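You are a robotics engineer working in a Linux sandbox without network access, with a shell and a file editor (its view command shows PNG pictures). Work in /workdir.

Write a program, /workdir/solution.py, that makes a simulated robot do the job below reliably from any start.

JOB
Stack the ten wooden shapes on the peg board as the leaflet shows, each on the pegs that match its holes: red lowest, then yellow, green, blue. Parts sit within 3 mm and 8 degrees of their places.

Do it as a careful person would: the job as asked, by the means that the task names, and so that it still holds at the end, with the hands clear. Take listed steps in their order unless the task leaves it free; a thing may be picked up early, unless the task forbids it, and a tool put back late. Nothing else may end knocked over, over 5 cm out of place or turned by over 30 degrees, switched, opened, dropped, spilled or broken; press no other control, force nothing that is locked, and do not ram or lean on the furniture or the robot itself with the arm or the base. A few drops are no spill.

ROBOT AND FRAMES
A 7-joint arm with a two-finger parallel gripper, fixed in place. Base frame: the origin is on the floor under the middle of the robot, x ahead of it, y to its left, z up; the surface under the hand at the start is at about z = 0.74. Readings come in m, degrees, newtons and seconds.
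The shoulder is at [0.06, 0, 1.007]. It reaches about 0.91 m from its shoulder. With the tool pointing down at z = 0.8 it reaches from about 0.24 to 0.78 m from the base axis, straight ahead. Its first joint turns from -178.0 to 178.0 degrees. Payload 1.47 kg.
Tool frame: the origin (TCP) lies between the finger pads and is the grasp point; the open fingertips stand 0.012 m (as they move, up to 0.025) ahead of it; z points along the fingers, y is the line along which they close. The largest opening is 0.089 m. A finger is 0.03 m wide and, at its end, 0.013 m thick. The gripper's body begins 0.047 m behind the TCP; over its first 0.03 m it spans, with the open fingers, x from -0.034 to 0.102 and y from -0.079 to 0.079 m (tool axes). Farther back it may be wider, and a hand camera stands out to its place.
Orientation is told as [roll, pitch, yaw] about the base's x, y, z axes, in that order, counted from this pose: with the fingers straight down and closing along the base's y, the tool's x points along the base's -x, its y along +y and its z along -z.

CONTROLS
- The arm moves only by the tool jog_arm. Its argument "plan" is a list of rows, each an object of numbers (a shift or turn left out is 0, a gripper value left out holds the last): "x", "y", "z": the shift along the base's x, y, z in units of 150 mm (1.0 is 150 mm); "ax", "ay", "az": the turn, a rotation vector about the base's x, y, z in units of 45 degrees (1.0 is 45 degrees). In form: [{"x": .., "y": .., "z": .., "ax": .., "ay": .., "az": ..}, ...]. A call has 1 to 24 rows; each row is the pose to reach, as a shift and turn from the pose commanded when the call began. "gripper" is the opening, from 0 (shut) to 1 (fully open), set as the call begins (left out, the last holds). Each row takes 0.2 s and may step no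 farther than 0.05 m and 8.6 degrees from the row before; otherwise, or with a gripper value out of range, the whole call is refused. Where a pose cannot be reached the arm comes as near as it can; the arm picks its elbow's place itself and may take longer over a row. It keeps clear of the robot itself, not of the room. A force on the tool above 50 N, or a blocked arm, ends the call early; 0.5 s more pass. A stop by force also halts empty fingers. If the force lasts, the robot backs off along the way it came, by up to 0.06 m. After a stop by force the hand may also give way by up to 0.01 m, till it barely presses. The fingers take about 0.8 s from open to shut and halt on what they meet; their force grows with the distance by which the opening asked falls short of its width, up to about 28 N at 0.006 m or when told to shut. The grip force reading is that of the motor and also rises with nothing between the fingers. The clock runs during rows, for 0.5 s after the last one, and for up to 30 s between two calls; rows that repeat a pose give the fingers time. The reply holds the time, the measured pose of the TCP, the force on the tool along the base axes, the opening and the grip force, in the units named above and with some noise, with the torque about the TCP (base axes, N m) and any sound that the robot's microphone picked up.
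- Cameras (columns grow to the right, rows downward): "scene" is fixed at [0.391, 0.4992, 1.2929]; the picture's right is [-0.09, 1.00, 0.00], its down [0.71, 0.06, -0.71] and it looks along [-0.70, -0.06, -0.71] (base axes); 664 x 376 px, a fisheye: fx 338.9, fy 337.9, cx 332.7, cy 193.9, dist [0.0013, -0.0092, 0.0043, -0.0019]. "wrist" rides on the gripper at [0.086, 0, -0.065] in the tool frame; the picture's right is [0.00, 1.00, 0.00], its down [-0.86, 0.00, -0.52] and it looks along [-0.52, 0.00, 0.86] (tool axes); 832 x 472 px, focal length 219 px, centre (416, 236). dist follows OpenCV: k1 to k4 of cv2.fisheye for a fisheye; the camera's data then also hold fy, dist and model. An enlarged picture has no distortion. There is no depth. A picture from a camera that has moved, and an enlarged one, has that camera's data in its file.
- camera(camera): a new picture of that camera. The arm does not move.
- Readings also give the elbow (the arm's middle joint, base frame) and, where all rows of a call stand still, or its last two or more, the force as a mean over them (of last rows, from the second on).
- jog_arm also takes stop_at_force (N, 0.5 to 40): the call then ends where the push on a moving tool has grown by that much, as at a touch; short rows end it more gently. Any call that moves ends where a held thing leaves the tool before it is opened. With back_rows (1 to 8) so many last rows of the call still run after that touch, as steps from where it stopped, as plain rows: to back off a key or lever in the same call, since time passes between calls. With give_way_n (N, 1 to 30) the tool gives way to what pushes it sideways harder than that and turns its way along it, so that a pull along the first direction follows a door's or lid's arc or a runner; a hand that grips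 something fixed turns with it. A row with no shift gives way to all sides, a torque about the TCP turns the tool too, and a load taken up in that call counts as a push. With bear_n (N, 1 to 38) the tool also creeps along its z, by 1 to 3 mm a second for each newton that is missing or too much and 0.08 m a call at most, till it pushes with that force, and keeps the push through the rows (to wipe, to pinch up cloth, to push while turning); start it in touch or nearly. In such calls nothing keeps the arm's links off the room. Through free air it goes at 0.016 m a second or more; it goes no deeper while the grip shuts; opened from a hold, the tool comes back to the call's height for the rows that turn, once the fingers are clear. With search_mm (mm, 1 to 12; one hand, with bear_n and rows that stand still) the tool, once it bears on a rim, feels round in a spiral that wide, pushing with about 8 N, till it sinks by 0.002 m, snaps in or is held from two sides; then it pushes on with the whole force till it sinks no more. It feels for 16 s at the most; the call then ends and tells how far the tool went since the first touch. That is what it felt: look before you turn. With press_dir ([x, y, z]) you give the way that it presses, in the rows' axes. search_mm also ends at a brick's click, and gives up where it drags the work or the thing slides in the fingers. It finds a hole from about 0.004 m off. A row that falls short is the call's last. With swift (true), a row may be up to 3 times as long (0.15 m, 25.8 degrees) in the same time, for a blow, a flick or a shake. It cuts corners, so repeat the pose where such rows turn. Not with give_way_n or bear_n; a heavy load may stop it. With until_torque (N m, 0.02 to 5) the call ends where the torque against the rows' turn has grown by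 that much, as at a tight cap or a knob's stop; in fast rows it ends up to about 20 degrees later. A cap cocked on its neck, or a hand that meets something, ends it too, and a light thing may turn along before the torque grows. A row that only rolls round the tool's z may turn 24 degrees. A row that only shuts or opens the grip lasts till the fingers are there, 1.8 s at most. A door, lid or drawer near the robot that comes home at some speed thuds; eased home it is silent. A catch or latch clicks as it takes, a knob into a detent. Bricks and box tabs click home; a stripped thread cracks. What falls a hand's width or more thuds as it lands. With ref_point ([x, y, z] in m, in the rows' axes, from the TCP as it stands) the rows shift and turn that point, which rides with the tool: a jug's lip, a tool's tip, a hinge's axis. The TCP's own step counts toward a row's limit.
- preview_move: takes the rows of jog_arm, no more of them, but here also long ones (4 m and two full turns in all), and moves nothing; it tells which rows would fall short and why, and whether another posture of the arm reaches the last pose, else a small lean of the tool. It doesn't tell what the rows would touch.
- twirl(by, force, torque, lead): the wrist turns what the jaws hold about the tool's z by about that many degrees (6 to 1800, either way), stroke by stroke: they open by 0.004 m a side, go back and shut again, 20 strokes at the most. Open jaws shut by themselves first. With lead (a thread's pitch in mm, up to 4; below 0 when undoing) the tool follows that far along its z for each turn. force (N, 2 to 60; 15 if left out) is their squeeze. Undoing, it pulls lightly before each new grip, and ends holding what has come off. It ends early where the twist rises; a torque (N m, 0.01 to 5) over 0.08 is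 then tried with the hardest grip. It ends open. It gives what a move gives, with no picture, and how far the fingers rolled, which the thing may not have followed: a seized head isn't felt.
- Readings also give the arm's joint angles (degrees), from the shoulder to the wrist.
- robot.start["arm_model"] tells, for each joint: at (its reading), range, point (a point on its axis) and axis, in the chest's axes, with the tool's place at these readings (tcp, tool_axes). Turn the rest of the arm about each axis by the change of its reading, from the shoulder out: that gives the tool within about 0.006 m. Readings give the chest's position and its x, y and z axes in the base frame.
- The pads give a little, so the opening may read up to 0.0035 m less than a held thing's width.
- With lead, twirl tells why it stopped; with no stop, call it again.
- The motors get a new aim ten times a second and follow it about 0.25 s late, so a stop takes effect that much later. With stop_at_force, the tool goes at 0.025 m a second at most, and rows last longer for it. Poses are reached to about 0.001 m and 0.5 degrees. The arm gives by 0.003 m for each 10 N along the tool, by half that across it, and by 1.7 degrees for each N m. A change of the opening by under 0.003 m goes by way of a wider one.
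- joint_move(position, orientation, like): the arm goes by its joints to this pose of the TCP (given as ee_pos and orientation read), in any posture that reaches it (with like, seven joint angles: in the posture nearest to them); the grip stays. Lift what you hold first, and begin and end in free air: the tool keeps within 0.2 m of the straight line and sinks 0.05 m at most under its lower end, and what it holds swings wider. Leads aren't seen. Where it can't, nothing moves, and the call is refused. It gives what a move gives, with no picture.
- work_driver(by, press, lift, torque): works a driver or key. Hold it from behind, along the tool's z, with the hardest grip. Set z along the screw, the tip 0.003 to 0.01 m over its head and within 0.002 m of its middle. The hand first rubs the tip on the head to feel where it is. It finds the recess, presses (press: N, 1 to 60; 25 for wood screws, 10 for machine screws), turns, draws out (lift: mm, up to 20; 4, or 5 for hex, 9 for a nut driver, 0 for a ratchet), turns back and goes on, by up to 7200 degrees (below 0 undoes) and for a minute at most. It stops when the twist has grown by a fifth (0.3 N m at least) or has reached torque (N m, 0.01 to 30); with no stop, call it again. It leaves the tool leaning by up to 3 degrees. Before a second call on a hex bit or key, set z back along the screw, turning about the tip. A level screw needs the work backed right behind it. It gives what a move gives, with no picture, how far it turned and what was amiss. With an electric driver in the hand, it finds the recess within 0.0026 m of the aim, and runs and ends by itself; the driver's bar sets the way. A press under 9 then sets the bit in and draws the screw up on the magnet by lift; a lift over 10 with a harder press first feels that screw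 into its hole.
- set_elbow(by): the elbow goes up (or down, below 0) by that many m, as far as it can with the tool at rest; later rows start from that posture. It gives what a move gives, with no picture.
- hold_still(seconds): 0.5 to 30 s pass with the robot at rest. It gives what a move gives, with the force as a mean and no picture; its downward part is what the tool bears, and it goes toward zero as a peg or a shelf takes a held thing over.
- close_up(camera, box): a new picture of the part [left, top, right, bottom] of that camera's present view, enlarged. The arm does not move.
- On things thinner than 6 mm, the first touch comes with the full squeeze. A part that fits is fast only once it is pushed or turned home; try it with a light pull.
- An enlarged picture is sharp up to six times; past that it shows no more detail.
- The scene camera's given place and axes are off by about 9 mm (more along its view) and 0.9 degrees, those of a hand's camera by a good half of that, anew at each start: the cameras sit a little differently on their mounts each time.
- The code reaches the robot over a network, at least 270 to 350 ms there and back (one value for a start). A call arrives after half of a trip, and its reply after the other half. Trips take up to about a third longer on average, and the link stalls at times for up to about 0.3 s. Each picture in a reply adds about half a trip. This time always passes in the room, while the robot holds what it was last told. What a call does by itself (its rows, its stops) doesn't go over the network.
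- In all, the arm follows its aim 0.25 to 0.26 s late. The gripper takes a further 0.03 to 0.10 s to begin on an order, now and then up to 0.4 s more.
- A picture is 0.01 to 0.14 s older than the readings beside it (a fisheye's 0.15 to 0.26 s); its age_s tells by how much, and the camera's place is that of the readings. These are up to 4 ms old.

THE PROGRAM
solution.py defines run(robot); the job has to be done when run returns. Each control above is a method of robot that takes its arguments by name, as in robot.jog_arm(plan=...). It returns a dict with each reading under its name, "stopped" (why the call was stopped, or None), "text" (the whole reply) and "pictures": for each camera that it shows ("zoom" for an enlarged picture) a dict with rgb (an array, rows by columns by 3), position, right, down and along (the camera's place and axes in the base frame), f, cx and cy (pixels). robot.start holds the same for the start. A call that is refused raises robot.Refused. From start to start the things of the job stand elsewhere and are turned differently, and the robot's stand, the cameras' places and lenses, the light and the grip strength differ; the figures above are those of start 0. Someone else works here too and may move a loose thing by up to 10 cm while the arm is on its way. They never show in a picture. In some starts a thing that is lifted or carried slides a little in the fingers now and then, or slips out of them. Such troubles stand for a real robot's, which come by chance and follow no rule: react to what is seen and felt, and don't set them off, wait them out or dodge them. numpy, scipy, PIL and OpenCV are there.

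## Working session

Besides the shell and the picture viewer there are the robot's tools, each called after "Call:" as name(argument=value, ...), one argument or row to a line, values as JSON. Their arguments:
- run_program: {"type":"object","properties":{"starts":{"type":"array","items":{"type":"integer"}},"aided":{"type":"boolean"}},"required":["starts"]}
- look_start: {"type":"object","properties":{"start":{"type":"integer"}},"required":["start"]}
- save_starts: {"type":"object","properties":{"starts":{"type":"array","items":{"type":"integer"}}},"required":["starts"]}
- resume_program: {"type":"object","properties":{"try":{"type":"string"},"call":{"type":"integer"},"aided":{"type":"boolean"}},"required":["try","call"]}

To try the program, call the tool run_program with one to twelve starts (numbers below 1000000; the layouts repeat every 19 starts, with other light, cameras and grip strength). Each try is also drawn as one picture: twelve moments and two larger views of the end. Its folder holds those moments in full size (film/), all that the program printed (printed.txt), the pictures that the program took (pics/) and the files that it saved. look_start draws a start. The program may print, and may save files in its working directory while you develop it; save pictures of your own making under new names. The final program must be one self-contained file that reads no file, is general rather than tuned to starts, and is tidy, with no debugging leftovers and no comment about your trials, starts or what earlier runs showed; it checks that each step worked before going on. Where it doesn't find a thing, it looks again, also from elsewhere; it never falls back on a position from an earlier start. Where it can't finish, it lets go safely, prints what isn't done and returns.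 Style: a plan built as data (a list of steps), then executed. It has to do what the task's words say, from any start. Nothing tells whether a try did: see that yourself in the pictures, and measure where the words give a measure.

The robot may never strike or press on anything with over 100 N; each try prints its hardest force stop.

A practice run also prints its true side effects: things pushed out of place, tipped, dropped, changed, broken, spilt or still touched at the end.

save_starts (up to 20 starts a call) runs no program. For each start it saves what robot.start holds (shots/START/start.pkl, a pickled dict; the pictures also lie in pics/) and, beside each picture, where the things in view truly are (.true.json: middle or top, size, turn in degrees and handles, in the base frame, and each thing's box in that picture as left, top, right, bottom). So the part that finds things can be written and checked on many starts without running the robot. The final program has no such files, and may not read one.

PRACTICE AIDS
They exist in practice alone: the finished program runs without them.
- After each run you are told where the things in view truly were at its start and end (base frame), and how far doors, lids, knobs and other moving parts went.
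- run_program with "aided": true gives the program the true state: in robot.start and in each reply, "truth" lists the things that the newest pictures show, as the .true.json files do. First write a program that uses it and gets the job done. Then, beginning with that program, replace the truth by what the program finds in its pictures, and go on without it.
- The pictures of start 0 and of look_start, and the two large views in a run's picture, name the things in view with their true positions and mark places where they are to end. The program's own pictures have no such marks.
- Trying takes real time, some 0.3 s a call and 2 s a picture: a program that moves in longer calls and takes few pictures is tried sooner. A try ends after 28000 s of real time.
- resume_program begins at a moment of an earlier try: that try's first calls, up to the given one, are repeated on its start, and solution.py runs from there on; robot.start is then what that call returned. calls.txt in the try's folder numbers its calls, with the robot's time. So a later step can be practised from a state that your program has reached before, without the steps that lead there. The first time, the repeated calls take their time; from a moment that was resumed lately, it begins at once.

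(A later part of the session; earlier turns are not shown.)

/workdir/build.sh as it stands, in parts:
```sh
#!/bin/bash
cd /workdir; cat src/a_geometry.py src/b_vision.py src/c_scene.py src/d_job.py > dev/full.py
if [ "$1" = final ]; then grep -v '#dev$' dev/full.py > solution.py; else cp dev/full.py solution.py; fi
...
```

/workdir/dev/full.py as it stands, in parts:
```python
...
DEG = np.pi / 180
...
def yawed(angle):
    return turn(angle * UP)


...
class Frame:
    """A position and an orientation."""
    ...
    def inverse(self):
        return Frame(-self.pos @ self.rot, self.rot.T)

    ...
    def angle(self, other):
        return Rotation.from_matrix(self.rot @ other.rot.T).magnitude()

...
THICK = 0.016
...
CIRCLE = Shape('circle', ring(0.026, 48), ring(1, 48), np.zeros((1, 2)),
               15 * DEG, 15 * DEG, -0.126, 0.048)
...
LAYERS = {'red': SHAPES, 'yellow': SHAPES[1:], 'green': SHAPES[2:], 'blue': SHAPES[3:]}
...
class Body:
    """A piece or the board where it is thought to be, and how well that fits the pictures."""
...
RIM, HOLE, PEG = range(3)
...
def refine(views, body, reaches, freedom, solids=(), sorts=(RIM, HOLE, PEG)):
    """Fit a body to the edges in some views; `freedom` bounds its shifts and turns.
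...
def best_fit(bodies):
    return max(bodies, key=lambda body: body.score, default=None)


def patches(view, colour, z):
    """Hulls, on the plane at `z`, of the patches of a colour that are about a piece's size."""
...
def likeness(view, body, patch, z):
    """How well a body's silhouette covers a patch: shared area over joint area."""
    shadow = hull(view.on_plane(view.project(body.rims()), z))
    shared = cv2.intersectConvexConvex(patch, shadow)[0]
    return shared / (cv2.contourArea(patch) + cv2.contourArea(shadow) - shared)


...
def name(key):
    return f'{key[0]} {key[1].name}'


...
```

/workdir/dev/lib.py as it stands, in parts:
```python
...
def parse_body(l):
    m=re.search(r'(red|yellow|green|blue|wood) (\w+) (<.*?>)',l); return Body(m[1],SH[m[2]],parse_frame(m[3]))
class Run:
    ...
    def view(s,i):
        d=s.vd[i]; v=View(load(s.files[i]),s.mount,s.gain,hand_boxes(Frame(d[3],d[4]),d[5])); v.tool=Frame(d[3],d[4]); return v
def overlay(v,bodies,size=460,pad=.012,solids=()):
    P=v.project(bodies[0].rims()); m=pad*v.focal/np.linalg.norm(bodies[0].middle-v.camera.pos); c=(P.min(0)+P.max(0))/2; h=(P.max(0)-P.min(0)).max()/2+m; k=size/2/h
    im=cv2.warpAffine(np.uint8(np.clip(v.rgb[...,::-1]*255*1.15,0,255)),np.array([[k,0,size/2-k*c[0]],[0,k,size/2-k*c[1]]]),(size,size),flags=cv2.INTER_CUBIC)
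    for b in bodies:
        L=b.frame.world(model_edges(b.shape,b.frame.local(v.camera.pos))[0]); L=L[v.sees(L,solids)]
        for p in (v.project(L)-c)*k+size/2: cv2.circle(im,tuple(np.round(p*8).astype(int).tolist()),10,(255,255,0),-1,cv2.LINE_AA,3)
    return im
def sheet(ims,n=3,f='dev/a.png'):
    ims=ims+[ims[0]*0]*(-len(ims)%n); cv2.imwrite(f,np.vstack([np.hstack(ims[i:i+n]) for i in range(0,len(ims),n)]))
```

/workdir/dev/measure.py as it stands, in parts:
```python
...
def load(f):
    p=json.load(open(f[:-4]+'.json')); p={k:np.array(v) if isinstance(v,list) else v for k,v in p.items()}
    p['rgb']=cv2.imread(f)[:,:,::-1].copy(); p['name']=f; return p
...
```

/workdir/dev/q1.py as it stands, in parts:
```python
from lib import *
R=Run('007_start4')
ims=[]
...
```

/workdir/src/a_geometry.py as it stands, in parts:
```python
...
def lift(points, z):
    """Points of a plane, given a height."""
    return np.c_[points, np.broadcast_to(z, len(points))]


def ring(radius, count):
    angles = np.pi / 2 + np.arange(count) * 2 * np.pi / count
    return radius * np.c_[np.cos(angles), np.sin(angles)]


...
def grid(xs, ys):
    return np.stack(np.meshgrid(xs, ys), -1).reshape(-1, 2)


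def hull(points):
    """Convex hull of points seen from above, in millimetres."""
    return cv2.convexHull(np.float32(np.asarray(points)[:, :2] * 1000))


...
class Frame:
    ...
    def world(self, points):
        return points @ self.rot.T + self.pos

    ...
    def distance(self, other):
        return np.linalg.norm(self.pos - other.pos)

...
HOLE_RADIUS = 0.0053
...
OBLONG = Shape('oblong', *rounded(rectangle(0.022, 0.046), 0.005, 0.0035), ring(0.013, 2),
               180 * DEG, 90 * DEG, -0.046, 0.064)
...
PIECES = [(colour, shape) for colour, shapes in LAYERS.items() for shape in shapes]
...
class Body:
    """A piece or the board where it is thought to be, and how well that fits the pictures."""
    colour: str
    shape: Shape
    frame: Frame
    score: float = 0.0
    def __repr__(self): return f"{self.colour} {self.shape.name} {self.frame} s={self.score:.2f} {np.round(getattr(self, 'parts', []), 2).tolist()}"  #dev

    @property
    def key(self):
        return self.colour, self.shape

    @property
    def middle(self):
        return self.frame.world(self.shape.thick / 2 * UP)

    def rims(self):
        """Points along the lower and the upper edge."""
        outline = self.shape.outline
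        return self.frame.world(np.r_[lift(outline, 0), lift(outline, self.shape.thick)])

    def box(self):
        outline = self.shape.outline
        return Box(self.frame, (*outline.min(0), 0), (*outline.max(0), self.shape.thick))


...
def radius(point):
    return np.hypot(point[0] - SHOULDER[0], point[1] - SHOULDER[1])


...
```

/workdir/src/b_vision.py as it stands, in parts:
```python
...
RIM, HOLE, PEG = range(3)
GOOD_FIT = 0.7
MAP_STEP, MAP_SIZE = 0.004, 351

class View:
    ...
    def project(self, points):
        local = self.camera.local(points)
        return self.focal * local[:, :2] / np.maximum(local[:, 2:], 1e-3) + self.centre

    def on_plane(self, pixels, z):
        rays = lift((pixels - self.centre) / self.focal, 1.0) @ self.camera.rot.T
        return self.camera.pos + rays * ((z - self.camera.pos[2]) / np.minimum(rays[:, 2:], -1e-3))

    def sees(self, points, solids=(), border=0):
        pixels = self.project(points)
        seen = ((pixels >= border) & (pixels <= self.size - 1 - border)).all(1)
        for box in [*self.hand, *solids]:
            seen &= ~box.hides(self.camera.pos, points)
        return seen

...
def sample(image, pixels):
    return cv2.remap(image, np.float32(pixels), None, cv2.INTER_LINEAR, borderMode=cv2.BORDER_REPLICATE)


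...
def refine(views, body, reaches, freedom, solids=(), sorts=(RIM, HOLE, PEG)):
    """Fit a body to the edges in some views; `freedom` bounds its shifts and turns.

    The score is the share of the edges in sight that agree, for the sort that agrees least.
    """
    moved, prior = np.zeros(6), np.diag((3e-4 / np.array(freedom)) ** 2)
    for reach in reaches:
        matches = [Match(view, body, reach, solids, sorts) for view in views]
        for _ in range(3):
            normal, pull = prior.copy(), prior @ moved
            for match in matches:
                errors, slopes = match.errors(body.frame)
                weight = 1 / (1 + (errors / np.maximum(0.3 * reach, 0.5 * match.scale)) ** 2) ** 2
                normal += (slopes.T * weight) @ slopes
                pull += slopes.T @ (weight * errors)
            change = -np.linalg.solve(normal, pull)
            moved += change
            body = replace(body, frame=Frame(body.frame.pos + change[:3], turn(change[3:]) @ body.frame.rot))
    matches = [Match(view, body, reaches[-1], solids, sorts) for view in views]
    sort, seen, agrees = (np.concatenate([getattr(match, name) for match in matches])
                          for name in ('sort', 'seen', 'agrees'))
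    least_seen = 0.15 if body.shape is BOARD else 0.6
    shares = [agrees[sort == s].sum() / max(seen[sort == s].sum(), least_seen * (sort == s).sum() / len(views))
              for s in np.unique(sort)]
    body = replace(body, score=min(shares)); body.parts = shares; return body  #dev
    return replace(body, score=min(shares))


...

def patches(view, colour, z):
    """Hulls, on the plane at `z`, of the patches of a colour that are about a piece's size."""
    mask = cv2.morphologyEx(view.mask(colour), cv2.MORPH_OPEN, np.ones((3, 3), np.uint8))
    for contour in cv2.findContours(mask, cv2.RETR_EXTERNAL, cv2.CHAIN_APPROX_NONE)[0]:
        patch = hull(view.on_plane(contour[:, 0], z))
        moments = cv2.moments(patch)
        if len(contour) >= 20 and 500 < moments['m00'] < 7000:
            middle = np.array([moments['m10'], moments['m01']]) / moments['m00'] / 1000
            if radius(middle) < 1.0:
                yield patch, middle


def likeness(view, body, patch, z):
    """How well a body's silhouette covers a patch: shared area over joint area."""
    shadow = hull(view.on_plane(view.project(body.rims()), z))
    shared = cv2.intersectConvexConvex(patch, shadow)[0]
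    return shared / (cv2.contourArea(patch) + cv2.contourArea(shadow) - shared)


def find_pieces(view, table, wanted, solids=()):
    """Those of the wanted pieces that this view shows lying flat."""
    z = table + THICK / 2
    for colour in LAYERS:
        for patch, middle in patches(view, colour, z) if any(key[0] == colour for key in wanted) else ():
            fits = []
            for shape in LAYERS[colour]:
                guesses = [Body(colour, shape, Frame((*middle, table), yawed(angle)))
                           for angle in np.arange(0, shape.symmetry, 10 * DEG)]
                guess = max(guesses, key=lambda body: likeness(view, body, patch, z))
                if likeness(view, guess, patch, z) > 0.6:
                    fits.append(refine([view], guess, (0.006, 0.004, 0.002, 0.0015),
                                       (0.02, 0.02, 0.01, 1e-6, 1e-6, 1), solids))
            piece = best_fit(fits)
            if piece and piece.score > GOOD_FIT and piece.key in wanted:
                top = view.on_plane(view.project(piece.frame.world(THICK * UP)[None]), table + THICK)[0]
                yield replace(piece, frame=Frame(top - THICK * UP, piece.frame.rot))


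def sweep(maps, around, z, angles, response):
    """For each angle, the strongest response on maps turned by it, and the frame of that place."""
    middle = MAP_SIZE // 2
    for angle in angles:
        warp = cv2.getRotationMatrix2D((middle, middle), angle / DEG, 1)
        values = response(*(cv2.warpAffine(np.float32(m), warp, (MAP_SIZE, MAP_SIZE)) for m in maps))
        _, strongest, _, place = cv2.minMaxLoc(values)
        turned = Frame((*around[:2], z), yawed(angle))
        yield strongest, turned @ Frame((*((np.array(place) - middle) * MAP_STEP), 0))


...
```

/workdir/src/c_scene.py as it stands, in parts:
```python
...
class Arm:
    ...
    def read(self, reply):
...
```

View /workdir/dev/a.png

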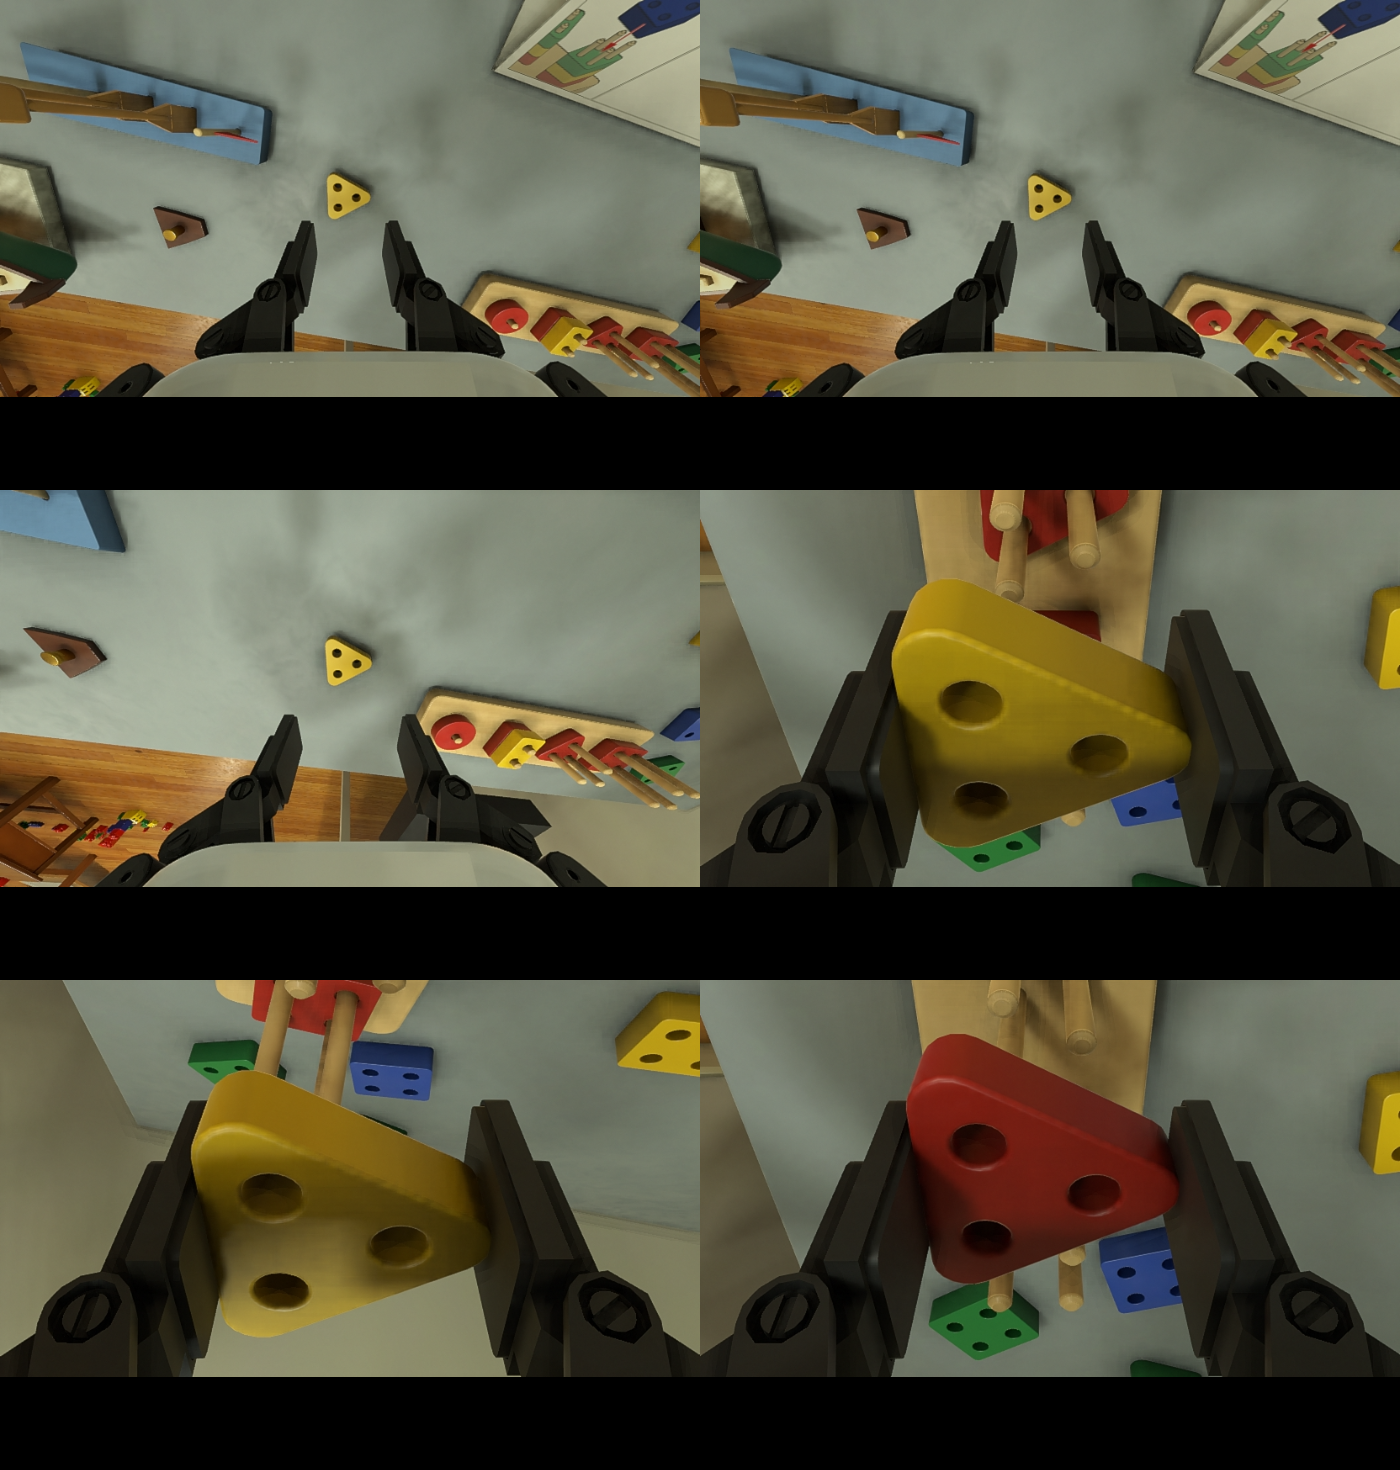

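```bash
cd /workdir && for s in 1 0 6; do echo == $s; grep -n -B8 "did not slide" runs/007_start$s/log.txt | cut -c1-215 | grep -v "^--" | sed 's/J \[.*//' ; done | head -90
```

```text
== 1
322-   jog 609.5 7 {} <[233.5, 433.1, 882.6] [-180.0, 0.3, 125.7]> err [1.3, -1.6, -2.2] 0.3 F [-0.1, -0.6, -0.7] w 0.0525 
323-  held 1 yellow triangle <[238.7, 435.9, 856.1] [-0.2, 0.2, 5.7]> s=1.00 [1.0] change <[0.1, -0.7, -1.3] [0.0, 0.3, -0.0]>
324-  board wood board <[259.4, 407.6, 739.8] [0.0, -0.0, 125.7]> s=0.95 [1.0, 0.95] moved <[0.1, -0.3, -0.0] [0.0, 0.0, 0.1]>
325-  place <[232.0, 435.6, 804.3] [179.7, 0.2, 125.7]> 0.0007 0.042
326-   jog 612.0 1 {} <[233.9, 433.4, 883.7] [179.6, 0.3, 125.7]> err [1.9, -2.2, -1.1] 0.2 F [-0.4, -0.1, -0.8] w 0.0525 
327-   jog 614.4 2 {'stop_at_force': 6} <[232.3, 433.2, 851.3] [179.6, 0.3, 125.7]> err [0.3, -2.4, 1.0] 0.2 F [0.2, -0.8, 0.6] w 0.0525 
328-   jog 615.5 1 {} <[231.7, 435.9, 850.4] [179.7, 0.4, 125.7]> err [-0.3, 0.3, 0.1] 0.2 F [0.2, 0.7, -0.3] w 0.0525 
329-   jog 617.7 7 {'stop_at_force': 8} <[233.3, 436.4, 844.3] [179.7, 0.4, 125.7]> err [1.3, 0.8, 6.0] 0.2 F [-0.2, -0.9, 1.1] w 0.0525 
330:SETBACK yellow triangle it did not slide down its pegs
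331-   jog 619.2 3 {} <[231.6, 436.2, 884.9] [179.6, 0.4, 125.7]> err [-1.7, -0.2, 0.1] 0.1 F [-0.2, 0.2, 0.5] w 0.0525 
332-   jog 620.3 1 {} <[231.2, 435.7, 884.6] [180.0, 0.0, 125.7]> err [-0.8, 0.1, -0.2] 0.3 F [0.3, -0.5, -1.0] w 0.0525 
333-  held 1 yellow triangle <[235.8, 438.1, 857.4] [0.1, 0.1, 5.7]> s=1.00 [1.0] change <[-0.6, -0.5, -0.7] [0.1, -0.2, -0.0]>
334-  board wood board <[259.5, 407.5, 739.8] [0.0, -0.0, 125.7]> s=0.98 [1.0, 0.98] moved <[-0.2, 0.0, -0.0] [-0.0, 0.0, 0.0]>
335-  place <[232.7, 436.0, 805.0] [179.9, 0.2, 125.7]> 0.0007 0.042
336-   jog 622.8 1 {} <[231.3, 435.7, 884.5] [180.0, 0.0, 125.7]> err [-1.4, -0.3, -0.3] 0.2 F [0.3, -0.4, -0.8] w 0.0525 
337-   jog 625.0 2 {'stop_at_force': 6} <[232.3, 436.1, 851.0] [180.0, 0.0, 125.7]> err [-0.4, 0.1, -0.0] 0.2 F [-0.4, -0.4, 0.2] w 0.0525 
338-   jog 627.4 7 {'stop_at_force': 8} <[233.2, 436.8, 844.4] [180.0, 0.0, 125.7]> err [0.5, 0.8, 5.4] 0.2 F [-0.4, -1.8, 0.4] w 0.0525 
339:SETBACK yellow triangle it did not slide down its pegs
== 0
== 6
84-  board wood board <[209.5, 461.3, 740.0] [0.0, 0.0, 121.0]> s=0.85 [1.0, 0.85] moved <[-0.5, 0.1, -0.0] [-0.0, 0.0, 0.3]>
85-  place <[183.9, 491.2, 788.0] [179.6, -0.1, 121.5]> 0.005 0.058
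86-   jog 127.7 1 {} <[183.8, 489.2, 885.3] [179.4, -0.1, 121.6]> err [-0.1, -2.0, 0.3] 0.3 F [0.2, -0.2, 0.0] w 0.0526 
87-   jog 129.9 2 {'stop_at_force': 6} <[183.4, 489.5, 850.0] [179.4, -0.1, 121.6]> err [-0.5, -1.7, -0.0] 0.3 F [0.3, -0.4, -0.5] w 0.0526 
88-   jog 131.0 1 {} <[184.3, 490.5, 849.0] [179.5, -0.1, 121.6]> err [0.4, -0.7, -1.0] 0.2 F [-0.8, 1.1, -1.1] w 0.0526 
89-   jog 132.0 1 {} <[183.2, 491.2, 850.2] [179.9, 0.1, 121.6]> err [-0.7, 0.0, 0.2] 0.4 F [0.3, 0.6, 0.2] w 0.0526 
90-   jog 133.0 1 {} <[184.0, 492.1, 850.3] [179.4, -0.1, 121.1]> err [0.1, 0.9, 0.3] 0.4 F [0.0, -0.4, 0.2] w 0.0526 
91-   jog 135.4 7 {'stop_at_force': 8} <[184.1, 491.4, 842.5] [179.5, -0.1, 121.1]> err [0.2, 0.2, 4.5] 0.4 F [-0.4, -0.6, 0.7] w 0.0526 
92:SETBACK red triangle it did not slide down its pegs
94-   jog 137.8 1 {} <[184.8, 492.4, 886.1] [179.5, -0.1, 121.6]> err [0.9, 1.2, 1.1] 0.2 F [-0.3, 0.8, -0.8] w 0.0526 
95-  held 1 red triangle <[190.9, 495.2, 860.1] [-0.2, -0.1, 121.2]> s=0.92 [0.92] change <[0.1, -0.1, -0.0] [-0.0, -0.0, 0.1]>
96-  board wood board <[209.3, 461.7, 740.0] [0.0, 0.0, 121.0]> s=0.83 [1.0, 0.83] moved <[0.5, 0.0, -0.0] [0.0, 0.0, 0.0]>
97-  place <[183.6, 491.5, 788.0] [179.7, -0.0, 121.4]> 0.005 0.058
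98-   jog 140.1 1 {} <[184.9, 492.4, 886.2] [179.4, -0.1, 121.6]> err [1.3, 0.9, 1.2] 0.3 F [0.0, 0.4, 0.5] w 0.0526 
99-   jog 142.3 2 {'stop_at_force': 6} <[184.9, 492.3, 850.4] [179.5, -0.1, 121.6]> err [1.3, 0.8, 0.4] 0.2 F [-0.1, -0.9, -0.3] w 0.0526 
100-   jog 143.3 1 {} <[183.4, 491.4, 850.1] [179.9, 0.1, 121.6]> err [-0.2, -0.1, 0.1] 0.3 F [0.2, -0.6, 0.0] w 0.0526 
101-   jog 145.9 7 {'stop_at_force': 8} <[183.2, 491.4, 842.8] [179.7, 0.1, 121.5]> err [-0.4, -0.1, 4.8] 0.2 F [0.6, 0.1, 0.2] w 0.0526 
102:SETBACK red triangle it did not slide down its pegs
153-   jog 216.0 4 {} <[183.7, 490.6, 887.0] [179.9, 0.1, 121.0]> err [-0.6, -0.5, 2.0] 0.2 F [-0.4, 0.5, 0.0] w 0.0524 
154-  held 1 yellow triangle <[189.2, 494.1, 859.8] [-0.3, 0.1, 0.5]> s=1.00 [1.0] change <[0.2, 0.4, -2.0] [-0.3, 0.2, -0.5]>
155-  board wood board <[209.1, 461.5, 740.0] [0.0, 0.0, 120.9]> s=0.91 [0.97, 0.91] moved <[-0.1, -0.0, -0.0] [-0.0, 0.0, 0.0]>
156-  place <[184.0, 490.4, 805.2] [179.7, -0.2, 121.4]> 0.0007 0.042
157-   jog 218.2 1 {} <[183.8, 490.6, 886.8] [179.9, 0.1, 121.6]> err [-0.2, 0.2, 1.8] 0.4 F [0.1, 0.8, -0.1] w 0.0524 
158-   jog 220.4 2 {'stop_at_force': 6} <[184.4, 488.2, 852.4] [179.9, 0.1, 121.6]> err [0.4, -2.2, 1.2] 0.4 F [0.9, 0.7, 0.4] w 0.0524 
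159-   jog 221.4 1 {} <[184.2, 490.8, 851.2] [179.4, -0.1, 121.6]> err [0.2, 0.4, -0.0] 0.4 F [0.6, -0.1, -0.6] w 0.0524 
160-   jog 223.8 7 {'stop_at_force': 8} <[184.1, 490.8, 843.7] [179.4, -0.1, 121.6]> err [0.1, 0.4, 4.5] 0.4 F [0.0, -0.1, 1.0] w 0.0524 
161:SETBACK yellow triangle it did not slide down its pegs
```

```bash
cd /workdir && python3 - <<'E'
import json
for s in (0,1,4,6):
    for c in ('scene','wrist'):
        d=json.load(open(f'shots/{s}/pics/000_{c}.true.json'))
        L=d if isinstance(d,list) else d.get('things',d)
        for t in L:
            if 'board' in t.get('name','') : print(s,c,t)
E
for s in 0 1 4 6; do echo == $s; grep "  board" runs/007_start$s/log.txt | awk '{print $4,$5,$9}' | tr -d '<>[],' | tr '\n' ';'; echo; done
cat > dev/q2.py <<'E'
from lib import *
for s in (0,1,4,6):
    R=Run(f'007_start{s}')
    held=[parse_body(l) for l in R.log if l.startswith('  held')]
    idx=[i for i,d in enumerate(R.vd) if d[2]>600]
    for b,i in zip(held,idx):
        v=R.view(i); v.hand=[]
        fr=(0.005,0.005,0.005,0.1,0.1,0.1)
        r=refine([v],b,(0.002,0.001,0.001),fr,sorts=[RIM])
        h=refine([v],r,(0.002,0.001,0.001),(0.005,0.005,1e-6,1e-6,1e-6,0.1),sorts=[HOLE])
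        a=refine([v],r,(0.002,0.001,0.001),fr,sorts=[RIM,HOLE])
        T=v.tool.inverse()
        print(s,b.colour[0],b.shape.name[:3],'rim',(T@r.frame).pos*1e3,round(r.score,2),'holes-rim',((T@h.frame).pos-(T@r.frame).pos)*1e3,round(h.score,2),'all-rim',((T@a.frame).pos-(T@r.frame).pos)*1e3, round(a.frame.angle(r.frame)/DEG,1))
E
cd dev; python3 q2.py
```

```text
0 scene {'name': 'peg board', 'centre': [0.315, 0.461, 0.788], 'size': [0.34, 0.096, 0.096], 'yaw': -49.0, 'tilt': 0, 'foot_top_z': [0.74, 0.836], 'box': [184, 316, 416, 484]}
0 wrist {'name': 'peg board', 'centre': [0.315, 0.461, 0.788], 'size': [0.34, 0.096, 0.096], 'yaw': -49.0, 'tilt': 0, 'foot_top_z': [0.74, 0.836], 'box': [341, 102, 511, 265]}
1 scene {'name': 'peg board', 'centre': [0.261, 0.409, 0.788], 'size': [0.34, 0.096, 0.096], 'yaw': 126.0, 'tilt': 0, 'foot_top_z': [0.74, 0.836], 'box': [223, 223, 361, 348]}
1 wrist {'name': 'peg board', 'centre': [0.261, 0.409, 0.788], 'size': [0.34, 0.096, 0.096], 'yaw': 126.0, 'tilt': 0, 'foot_top_z': [0.74, 0.836], 'box': [458, 0, 704, 145]}
4 scene {'name': 'peg board', 'centre': [0.433, 0.154, 0.788], 'size': [0.34, 0.096, 0.096], 'yaw': -91.0, 'tilt': 0, 'foot_top_z': [0.74, 0.836], 'box': [495, 240, 640, 317]}
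4 wrist {'name': 'peg board', 'centre': [0.433, 0.154, 0.788], 'size': [0.34, 0.096, 0.096], 'yaw': -91.0, 'tilt': 0, 'foot_top_z': [0.74, 0.836], 'box': [335, 168, 530, 224]}
6 scene {'name': 'peg board', 'centre': [0.208, 0.462, 0.788], 'size': [0.34, 0.096, 0.096], 'yaw': 121.0, 'tilt': 0, 'foot_top_z': [0.74, 0.836], 'box': [303, 143, 419, 327]}
6 wrist {'name': 'peg board', 'centre': [0.208, 0.462, 0.788], 'size': [0.34, 0.096, 0.096], 'yaw': 121.0, 'tilt': 0, 'foot_top_z': [0.74, 0.836], 'box': [387, 0, 705, 217]}
== 0
316.2 460.3 -48.5;316.0 460.3 -48.5;315.9 460.9 -48.6;315.6 460.6 -48.5;315.5 461.2 -48.6;315.4 461.3 -48.6;315.1 461.0 -48.6;315.4 461.1 -48.6;315.0 461.2 -48.6;315.4 461.1 -48.6;315.2 460.9 -48.5;
== 1
258.4 408.7 125.7;259.1 409.0 125.9;260.5 407.8 125.6;259.6 408.1 125.5;259.8 408.6 125.6;259.3 408.1 125.6;259.9 406.8 125.7;259.9 407.0 125.7;259.4 407.7 125.6;259.2 407.4 125.6;259.4 407.6 125.7;259.5 407.5 125.7;259.4 407.4 125.7;259.2 407.5 125.7;259.9 406.9 125.7;260.0 406.7 125.7;259.3 407.4 125.7;259.3 407.6 125.6;259.9 407.0 125.7;259.9 406.8 125.7;259.9 406.9 125.7;259.8 406.9 125.7;259.0 407.8 125.7;
== 4
432.2 153.4 -90.6;432.1 153.5 -90.6;432.2 154.2 -90.7;432.3 154.2 -90.7;432.2 154.1 -90.6;432.2 154.3 -90.6;432.3 153.9 -90.7;432.4 154.0 -90.7;432.2 154.2 -90.6;431.9 154.5 -90.5;431.6 153.8 -90.5;432.1 154.6 -90.7;432.3 153.5 -90.7;432.3 153.8 -90.7;432.3 153.4 -90.7;432.4 153.6 -90.6;432.3 154.6 -90.6;432.4 154.5 -90.7;432.4 154.6 -90.6;432.4 154.2 -90.7;432.6 154.4 -90.7;432.6 154.2 -90.7;432.1 154.6 -90.6;
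== 6
209.3 462.2 120.8;209.4 461.8 120.7;209.5 461.3 121.0;209.3 461.7 121.0;209.1 461.5 121.0;209.0 461.6 120.9;209.1 461.5 120.9;208.9 461.5 120.8;209.1 461.7 120.8;209.1 461.6 121.0;208.9 461.8 120.9;208.9 461.7 121.0;
0 r cir rim [-0.899  0.52  26.402] 0.96 holes-rim [-0.042  0.015  0.   ] 1.0 all-rim [ 0.02   0.    -0.022] 0.0
0 r obl rim [-1.047  0.854 26.777] 0.98 holes-rim [-0.5   -0.411  0.002] 1.0 all-rim [ 0.828 -0.313 -0.681] 1.3
0 r tri rim [-1.106 -5.139 27.575] 0.96 holes-rim [-0.29   0.045 -0.001] 1.0 all-rim [ 0.168  0.003 -0.199] 0.4
0 r squ rim [-0.223 -0.749 25.869] 1.0 holes-rim [-0.667 -0.097 -0.002] 1.0 all-rim [ 0.633 -0.211 -0.764] 1.1
0 y squ rim [-0.209 -0.959 26.555] 1.0 holes-rim [-0.556 -0.121 -0.003] 1.0 all-rim [ 0.313 -0.16  -0.486] 0.7
1 r cir rim [ 0.527  0.322 25.978] 0.98 holes-rim [ 0.02  -0.055 -0.   ] 0.56 all-rim [ 0.008 -0.008 -0.005] 0.1
1 r obl rim [-2.941 -0.655 26.703] 1.0 holes-rim [-0.148 -0.096 -0.001] 1.0 all-rim [ 0.44  -0.076 -0.352] 0.7
1 r tri rim [-0.475 -5.559 26.143] 1.0 holes-rim [-0.269 -0.178 -0.   ] 0.85 all-rim [ 0.173 -0.065 -0.173] 0.1
1 r squ rim [ 0.129 -0.624 25.766] 0.92 holes-rim [-0.449 -0.031 -0.002] 1.0 all-rim [ 0.122 -0.074 -0.289] 0.4
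1 y obl rim [-1.956  0.027 26.648] 1.0 holes-rim [-0.387 -0.276  0.003] 1.0 all-rim [ 0.673 -0.085 -0.533] 1.5
1 y tri rim [-0.617  5.813 26.506] 1.0 holes-rim [-0.028 -0.027  0.   ] 1.0 all-rim [ 0.042  0.005 -0.057] 0.1
1 y tri rim [-0.76   5.091 27.227] 1.0 holes-rim [-0.018 -0.054 -0.   ] 1.0 all-rim [ 0.056 -0.007 -0.069] 0.2
1 y tri rim [-0.529  4.743 27.28 ] 1.0 holes-rim [-0.017 -0.032 -0.   ] 1.0 all-rim [ 0.041  0.003 -0.06 ] 0.1
1 y squ rim [-0.721 -1.044 27.241] 0.9 holes-rim [-0.411 -0.054  0.001] 1.0 all-rim [ 0.077 -0.067 -0.239] 0.3
1 g tri rim [-1.32   5.063 26.405] 0.96 holes-rim [-0.082  0.023 -0.   ] 1.0 all-rim [ 0.064  0.02  -0.08 ] 0.1
1 g squ rim [-1.069 -0.475 26.093] 0.95 holes-rim [-0.505  0.01  -0.003] 1.0 all-rim [ 0.151 -0.019 -0.307] 0.5
1 b squ rim [ 0.51  -1.182 27.44 ] 0.98 holes-rim [-0.523  0.01  -0.002] 1.0 all-rim [ 0.115 -0.055 -0.294] 0.6
4 r cir rim [ 0.567 -0.183 26.221] 0.98 holes-rim [-0.038  0.079  0.   ] 1.0 all-rim [ 0.059  0.02  -0.058] 0.1
4 r obl rim [-1.541 -0.29  30.558] 1.0 holes-rim [-0.328 -0.157 -0.   ] 1.0 all-rim [ 0.366 -0.033 -0.329] 0.7
4 r obl rim [-1.258  0.081 30.132] 1.0 holes-rim [-0.093 -0.038 -0.003] 1.0 all-rim [ 0.148 -0.01  -0.132] 0.3
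4 r tri rim [ 0.444 -6.125 25.908] 1.0 holes-rim [-0.182  0.067 -0.   ] 1.0 all-rim [ 0.123 -0.008 -0.185] 0.5
4 r squ rim [-0.848 -0.051 25.561] 1.0 holes-rim [-0.538 -0.091  0.003] 1.0 all-rim [ 0.389 -0.085 -0.523] 0.8
4 y obl rim [-1.35  -0.843 27.706] 0.98 holes-rim [-0.286  0.2    0.002] 0.91 all-rim [ 0.36  -0.107 -0.393] 0.8
4 y tri rim [  4.26  -10.151  26.234] 0.73 holes-rim [-0.481  2.683 -0.015] 0.38 all-rim [ 0.133  0.061 -0.131] 0.2
4 y tri rim [  2.308 -11.067  28.436] 0.75 holes-rim [-0.734  2.538  0.014] 0.25 all-rim [ 1.713  0.844 -2.095] 1.2
4 y tri rim [  1.164 -11.207  29.312] 0.67 holes-rim [-1.845  2.82   0.617] 0.27 all-rim [ 1.393  0.759 -2.069] 0.7
4 y tri rim [  0.854 -11.134  28.427] 0.65 holes-rim [-2.639  2.408  1.057] 0.31 all-rim [ 1.877  0.963 -2.448] 1.2
4 y tri rim [  2.999 -10.32   25.771] 0.67 holes-rim [ 0.022  2.574 -0.355] 0.31 all-rim [-0.095  0.075 -0.157] 0.5
4 y squ rim [ 0.596 -0.216 24.7  ] 1.0 holes-rim [-0.4   -0.025  0.001] 1.0 all-rim [ 0.152 -0.036 -0.269] 0.4
4 g squ rim [ 1.244 -0.447 28.589] 1.0 holes-rim [-0.465  0.004 -0.002] 1.0 all-rim [ 0.141 -0.01  -0.313] 0.6
4 b squ rim [ 0.532  0.096 25.349] 1.0 holes-rim [-0.505 -0.03  -0.005] 1.0 all-rim [ 0.097 -0.035 -0.288] 0.6
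6 r cir rim [-0.739  0.973 26.399] 0.94 holes-rim [-0.026  0.113 -0.   ] 1.0 all-rim [ 0.024  0.019 -0.025] 0.2
6 r tri rim [-0.938  6.418 26.062] 0.92 holes-rim [-0.217  0.003  0.   ] 1.0 all-rim [ 0.13   0.017 -0.173] 0.3
6 r tri rim [-0.859  6.487 26.059] 0.92 holes-rim [-0.149  0.003 -0.   ] 1.0 all-rim [ 0.114  0.024 -0.139] 0.3
6 r tri rim [-0.613  6.434 26.295] 0.88 holes-rim [-0.205  0.003  0.   ] 1.0 all-rim [ 0.095 -0.009 -0.144] 0.1
6 y tri rim [ 0.189  6.466 27.252] 1.0 holes-rim [-0.06  -0.006  0.   ] 1.0 all-rim [ 0.077  0.01  -0.103] 0.2
6 y tri rim [ 0.409  6.271 26.61 ] 1.0 holes-rim [-0.026  0.007  0.   ] 1.0 all-rim [ 0.047  0.013 -0.064] 0.2
6 g tri rim [-0.569  6.456 27.251] 1.0 holes-rim [-0.21   0.008  0.001] 1.0 all-rim [ 0.126  0.014 -0.163] 0.3
```

```bash
cd /workdir && cat > dev/q3.py <<'E'
from lib import *
ims=[]
def allfits(view,table,colour,solids=()):
    z=table+THICK/2
    for patch,middle in patches(view,colour,z):
        fits=[]
        for shape in LAYERS[colour]:
            guesses=[Body(colour,shape,Frame((*middle,table),yawed(a))) for a in np.arange(0,shape.symmetry,10*DEG)]
            g=max(guesses,key=lambda b:likeness(view,b,patch,z))
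            if likeness(view,g,patch,z)>0.6:
                f=refine([view],g,(0.006,0.004,0.002,0.0015),(0.02,0.02,0.01,1e-6,1e-6,1),solids); f.lk=likeness(view,f,patch,z); fits.append(f)
        yield fits
R=Run('007_start4')
for i in (29,41):
    v=R.view(i)
    for fits in allfits(v,R.table,'yellow'):
        for f in fits: print(i,f,round(f.lk,2))
        if fits and fits[0].frame.pos[1]>.5: ims.append(overlay(v,[best_fit(fits)]))
R=Run('007_start1')
for i in range(7,14):
    v=R.view(i)
    if v.focal>230: continue
    for fits in allfits(v,R.table,'red'):
        b=best_fit(fits)
        if b and b.shape is CIRCLE: print(i,b,round(b.lk,2)); ims.append(overlay(v,[b]))
sheet(ims[:6])
E
cd dev; python3 q3.py
```

```text
29 yellow oblong <[391.4, 126.7, 734.6] [0.0, 0.0, 59.3]> s=0.00 [0.23, 0.0] 0.5
29 yellow triangle <[391.0, 123.4, 736.5] [-0.0, 0.0, 40.2]> s=0.00 [0.23, 0.0] 0.59
29 yellow square <[391.9, 113.7, 739.9] [-0.0, -0.0, 3.1]> s=0.00 [0.08, 0.0] 0.77
29 yellow oblong <[543.7, 551.2, 732.8] [-0.0, -0.0, 44.1]> s=0.31 [0.5, 0.31] 0.72
29 yellow triangle <[548.8, 554.8, 737.9] [-0.0, 0.0, 74.0]> s=0.69 [0.69, 1.0] 0.93
29 yellow square <[545.0, 552.7, 734.5] [0.0, 0.0, -2.1]> s=0.20 [0.2, 0.33] 0.7
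41 yellow oblong <[48.2, 948.9, 739.1] [0.0, 0.0, 40.0]> s=0.00 [0.0, 0.0] 0.61
41 yellow oblong <[399.7, 121.7, 739.2] [-0.0, -0.0, 102.4]> s=0.00 [0.33, 0.0] 0.68
41 yellow triangle <[393.0, 117.8, 737.9] [-0.0, 0.0, 42.0]> s=0.00 [0.1, 0.0] 0.68
41 yellow square <[398.5, 127.9, 726.8] [0.0, -0.0, 0.0]> s=0.00 [0.31, 0.0] 0.3
41 yellow oblong <[543.2, 551.2, 731.9] [-0.0, -0.0, 44.3]> s=0.31 [0.52, 0.31] 0.71
41 yellow triangle <[548.9, 555.0, 738.6] [-0.0, 0.0, 74.1]> s=0.71 [0.71, 1.0] 0.94
41 yellow square <[549.4, 549.9, 736.9] [0.0, -0.0, 12.6]> s=0.38 [0.38, 0.59] 0.7
7 red circle <[-5.3, 694.8, 723.3] [-0.0, 0.0, -23.2]> s=0.31 [0.31, 1.0] 0.9
8 red circle <[-5.4, 694.6, 723.3] [-0.0, 0.0, 25.1]> s=0.42 [0.42, 1.0] 0.91
9 red circle <[4.2, 692.8, 745.1] [-0.0, 0.0, 9.1]> s=0.48 [0.48, 1.0] 0.87
11 red circle <[613.4, 225.9, 739.8] [0.0, 0.0, 10.0]> s=0.00 [0.0, 0.0] 0.76
11 red circle <[0.3, 693.8, 745.4] [-0.0, 0.0, 10.0]> s=0.54 [0.54, 1.0] 0.88
12 red circle <[491.9, 312.6, 739.8] [0.0, 0.0, 10.0]> s=0.00 [0.0, 0.0] 0.74
12 red circle <[-0.3, 698.9, 738.8] [-0.0, 0.0, 20.9]> s=0.94 [0.94, 1.0] 0.94
12 red circle <[-181.8, 813.9, 737.3] [0.0, -0.0, 6.1]> s=0.21 [0.21, 0.25] 0.68
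13 red circle <[-5.5, 694.3, 723.1] [0.0, 0.0, -3.9]> s=0.48 [0.48, 1.0] 0.9
```

View /workdir/dev/a.png

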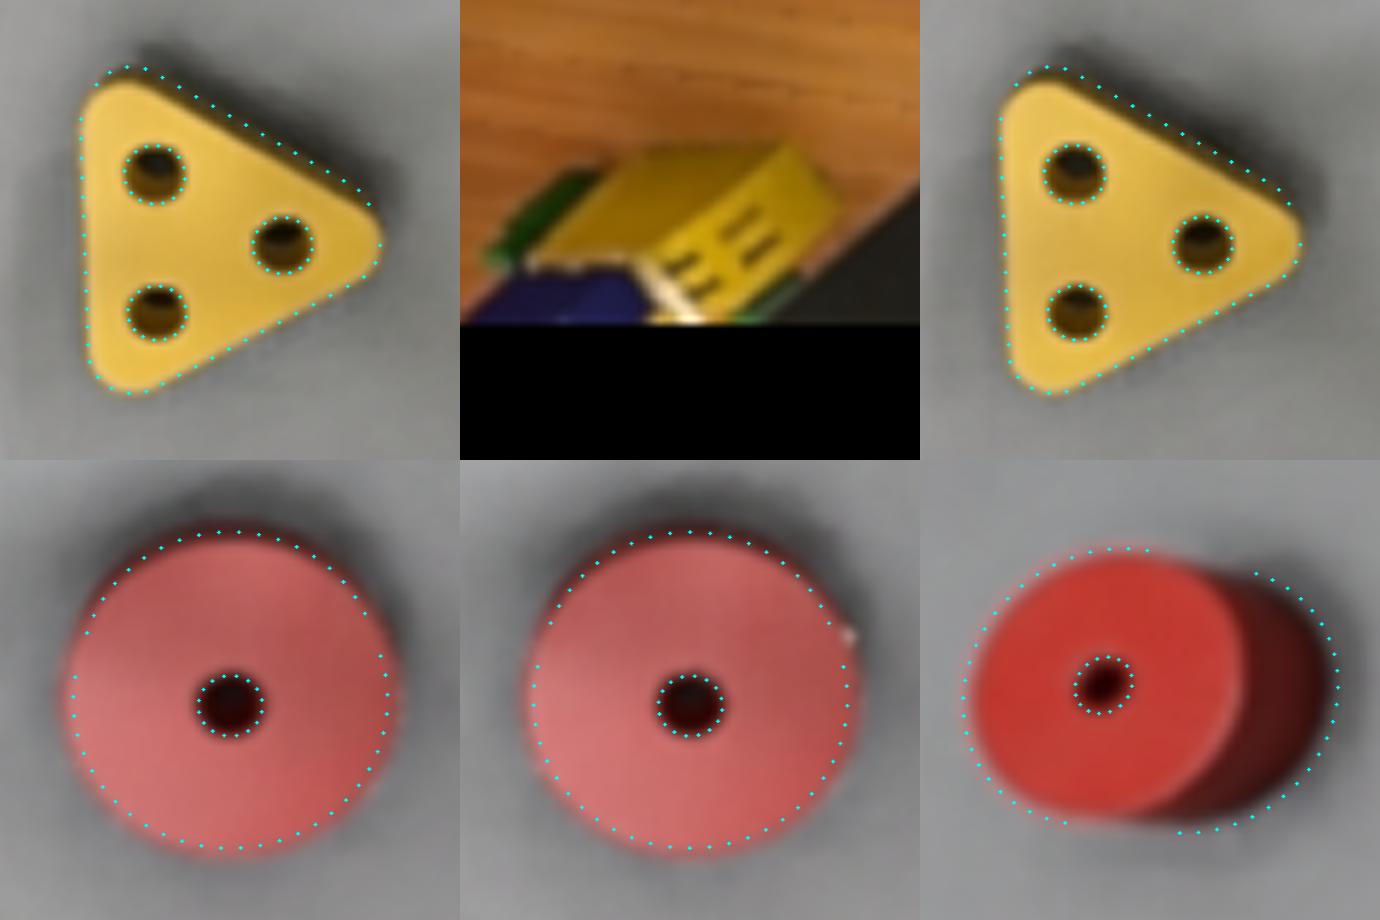

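```bash
cd /workdir && cp -r src dev/src_007 && python3 - <<'E'
import re
p='src/b_vision.py'; s=open(p).read()
a=s.index('def patches('); b=s.index('def sweep(')
new='''def patches(view, colour, z):
    """Middles, on the plane at `z`, and sizes of the patches of a colour that may hold a piece."""
    mask = cv2.morphologyEx(view.mask(colour), cv2.MORPH_OPEN, np.ones((3, 3), np.uint8))
    for contour in cv2.findContours(mask, cv2.RETR_EXTERNAL, cv2.CHAIN_APPROX_NONE)[0]:
        patch = hull(view.on_plane(contour[:, 0], z))
        middle, size = cv2.minEnclosingCircle(patch)
        if len(contour) >= 20 and cv2.contourArea(patch) > 500 and size < 150 and radius(np.array(middle) / 1000) < 1.0:
            yield np.array(middle) / 1000, size / 1000


def stencil(shape, angle, skew):
    """A piece as it shows on the plane of its top face; its underside is shifted by `skew`."""
    def drawn(points):
        return np.int32(np.round(16 * (points / STENCIL_STEP + STENCIL_HALF)))

    rot, image = yawed(angle)[:2, :2].T, np.zeros((2 * STENCIL_HALF + 1,) * 2, np.uint8)
    outline = shape.outline @ rot
    cv2.fillConvexPoly(image, cv2.convexHull(drawn(np.r_[outline, outline + skew])), 100, cv2.LINE_AA, 4)
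    cv2.fillConvexPoly(image, drawn(outline), 255, cv2.LINE_AA, 4)
    for hole in shape.holes @ rot:
        cv2.fillConvexPoly(image, drawn(hole + ring(HOLE_RADIUS, 12)), 0, cv2.LINE_AA, 4)
    return np.float32(image)


def stencil_fits(view, colour, z):
    """For each patch and shape, the piece lying flat at height `z` that looks most like the patch."""
    top = z + THICK
    paint = view.mask(colour) * view.hsv[..., 1] * view.hsv[..., 2]
    for middle, size in patches(view, colour, top):
        half = STENCIL_HALF + round(max(size - 0.015, 0.012) / STENCIL_STEP)
        steps = np.arange(-half, half + 1) * STENCIL_STEP
        pixels = view.project(lift(middle + grid(steps, steps), top))
        window = sample(paint, pixels.reshape(len(steps), -1, 2))
        skew = view.on_plane(view.project(lift(middle[None], z)), top)[0, :2] - middle
        for shape in LAYERS[colour]:
            fits = []
            for angle in np.arange(0, shape.symmetry - 0.1, 10 * DEG):
                likeness = cv2.matchTemplate(window, stencil(shape, angle, skew), cv2.TM_CCOEFF_NORMED)
                _, score, _, place = cv2.minMaxLoc(likeness)
                place = middle + (np.array(place) + STENCIL_HALF - half) * STENCIL_STEP
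                fits.append(Body(colour, shape, Frame((*place, z), yawed(angle)), score))
            yield best_fit(fits)


def find_pieces(view, z, wanted, solids=()):
    """Those of the wanted pieces that this view shows whole, lying flat at height `z`."""
    found = []
    for colour in [colour for colour in LAYERS if any(key[0] == colour for key in wanted)]:
        for guess in stencil_fits(view, colour, z):
            margin = guess.frame.world(lift(guess.shape.outline + 0.004 * guess.shape.normals, THICK))
            if guess.score > 0.6 and view.sees(margin, solids).mean() > 0.9:
                piece = refine([view], guess, (0.003, 0.002, 0.0015), (0.01, 0.01, 1e-6, 1e-6, 1e-6, 1), solids)
                if piece.shares[HOLE] > 0.7 and piece.shares[RIM] > 0.5:
                    found.append(replace(piece, score=(guess.score + piece.score) / 2))
    found.sort(key=lambda piece: -piece.score)
    return [piece for i, piece in enumerate(found) if piece.key in wanted
            and all(piece.key != other.key and piece.frame.distance(other.frame) > 0.03 for other in found[:i])]


'''
s=s[:a]+new+s[b:]
s=s.replace("GOOD_FIT = 0.7\n","STENCIL_STEP, STENCIL_HALF = 0.0015, 27\n")
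s=s.replace('''    shares = [agrees[sort == s].sum() / max(seen[sort == s].sum(), least_seen * (sort == s).sum() / len(views))
              for s in np.unique(sort)]
    body = replace(body, score=min(shares)); body.parts = shares; return body  #dev
    return replace(body, score=min(shares))
''','''    shares = {s: agrees[sort == s].sum() / max(seen[sort == s].sum(), least_seen * (sort == s).sum() / len(views))
              for s in np.unique(sort)}
    return replace(body, score=min(shares.values()), shares=shares)
''')
open(p,'w').write(s)
p='src/a_geometry.py'; s=open(p).read()
s=s.replace("    score: float = 0.0\n","    score: float = 0.0\n    shares: dict = None     # of the edges of each sort that agree\n")
s=s.replace("np.round(getattr(self, 'parts', []), 2).tolist()","np.round(list((self.shares or {}).values()), 2).tolist()")
open(p,'w').write(s)
E
python3 -c "
import json; d=json.load(open('/workdir/shots/4/pics/000_scene.true.json')); print([ (t['name'],t['centre']) for t in d][:30])"
cat > dev/q4.py <<'E'
from lib import *
def truth(s):
    T={}
    for c in ('scene','wrist'):
        for t in json.load(open(f'shots/{s}/pics/000_{c}.true.json')): T[t['name']]=np.array(t['centre'])
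    return T
rows=[]
for s in (0,1,4,6):
    R=Run(f'007_start{s}'); T=truth(s); t0=time.time(); n=0
    picks=[parse_body(l) for l in R.log if l.startswith('  pick')]
    for i,d in enumerate(R.vd):
        if d[2]>230: continue
        v=R.view(i); n+=1
        for colour in LAYERS:
            for g in stencil_fits(v,colour,R.table):
                if g.score<0.5: continue
                margin = g.frame.world(lift(g.shape.outline + 0.004 * g.shape.normals, THICK))
                p=refine([v], g, (0.003, 0.002, 0.0015), (0.01, 0.01, 1e-6, 1e-6, 1e-6, 1))
                cands=[c for k,c in T.items() if colour in k and (p.shape.name in k or (p.shape is OBLONG and 'rect' in k) or (p.shape is CIRCLE and ('disc' in k or 'round' in k)))]+[q.frame.pos for q in picks if q.key==p.key and q.score>0.85]
                ok=min([np.linalg.norm(c[:2]-p.frame.pos[:2]) for c in cands],default=9)<0.008
                rows.append((s,i,ok,g.score,p.shares[RIM],p.shares[HOLE],v.sees(margin).mean(),np.linalg.norm(v.camera.pos-p.frame.pos),PIECES.index(p.key),*p.frame.pos[:2]))
    print(s,n,(time.time()-t0)/n)
rows=np.array(rows); np.save('dev/rows.npy',rows)
ok=rows[:,2]>0; vis=rows[:,6]>.9
print('true',(ok&vis).sum(), np.percentile(rows[ok&vis][:,3:6],[0,1,5,25,50],axis=0))
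print('true low'); print(rows[ok&vis&((rows[:,3]<.7)|(rows[:,4]<.5)|(rows[:,5]<.7))][:40])
print('false passing'); print(rows[~ok&vis&(rows[:,3]>.6)&(rows[:,4]>.45)&(rows[:,5]>.65)][:40])
E
cd dev; python3 q4.py
```

```text
Traceback (most recent call last):
  File "<string>", line 2, in <module>
    import json; d=json.load(open('/workdir/shots/4/pics/000_scene.true.json')); print([ (t['name'],t['centre']) for t in d][:30])
                                                                                          ~^^^^^^^^
TypeError: string indices must be integers, not 'str'
Traceback (most recent call last):
  File "/workdir/dev/q4.py", line 9, in <module>
    R=Run(f'007_start{s}'); T=truth(s); t0=time.time(); n=0
                              ~~~~~^^^
  File "/workdir/dev/q4.py", line 5, in truth
    for t in json.load(open(f'shots/{s}/pics/000_{c}.true.json')): T[t['name']]=np.array(t['centre'])
                                                                                         ~^^^^^^^^^^
TypeError: string indices must be integers, not 'str'
```

```bash
cd /workdir && python3 -c "
import json; d=json.load(open('/workdir/shots/4/pics/000_scene.true.json')); print(d.keys()); print([ (t['name'],t['centre']) for t in d['things']][:30])"
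sed -i "s/000_{c}.true.json')): T/000_{c}.true.json'))['things']: T/" dev/q4.py; cd dev; python3 q4.py
```

```text
dict_keys(['time_s', 'things'])
[('peg board', [0.433, 0.154, 0.788]), ('wooden circle', [0.33, 0.251, 0.748]), ('wooden oblong', [0.342, 0.128, 0.748]), ('wooden oblong', [0.473, 0.403, 0.748]), ('wooden triangle', [0.739, -0.063, 0.748]), ('wooden triangle', [0.544, 0.556, 0.748]), ('wooden triangle', [0.511, -0.235, 0.748]), ('wooden square', [0.64, 0.332, 0.748]), ('wooden square', [0.62, 0.025, 0.748]), ('wooden square', [0.393, -0.136, 0.748]), ('wooden square', [0.495, -0.089, 0.748])]
0 35 1.5254093306405203
1 90 1.159187870555454
4 32 1.2691723704338074
6 16 0.9515313655138016Traceback (most recent call last):
  File "/workdir/dev/q4.py", line 25, in <module>
    print('true',(ok&vis).sum(), np.percentile(rows[ok&vis][:,3:6],[0,1,5,25,50],axis=0))
                                 ~~~~~~~~~~~~~^^^^^^^^^^^^^^^^^^^^^^^^^^^^^^^^^^^^^^^^^^
    return _quantile_unchecked(
        a, q, axis, out, overwrite_input, method, keepdims, weights)
    return _ureduce(a,
                    func=_quantile_ureduce_func,
    ...<5 lines>...
                    overwrite_input=overwrite_input,
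                    method=method)
    r = func(a, **kwargs)
    result = _quantile(arr,
                       quantiles=q,
    ...<2 lines>...
                       out=out,
                       weights=wgt)
    slices_having_nans = np.isnan(arr[-1, ...])
                                  ~~~^^^^^^^^^
IndexError: index -1 is out of bounds for axis 0 with size 0
```

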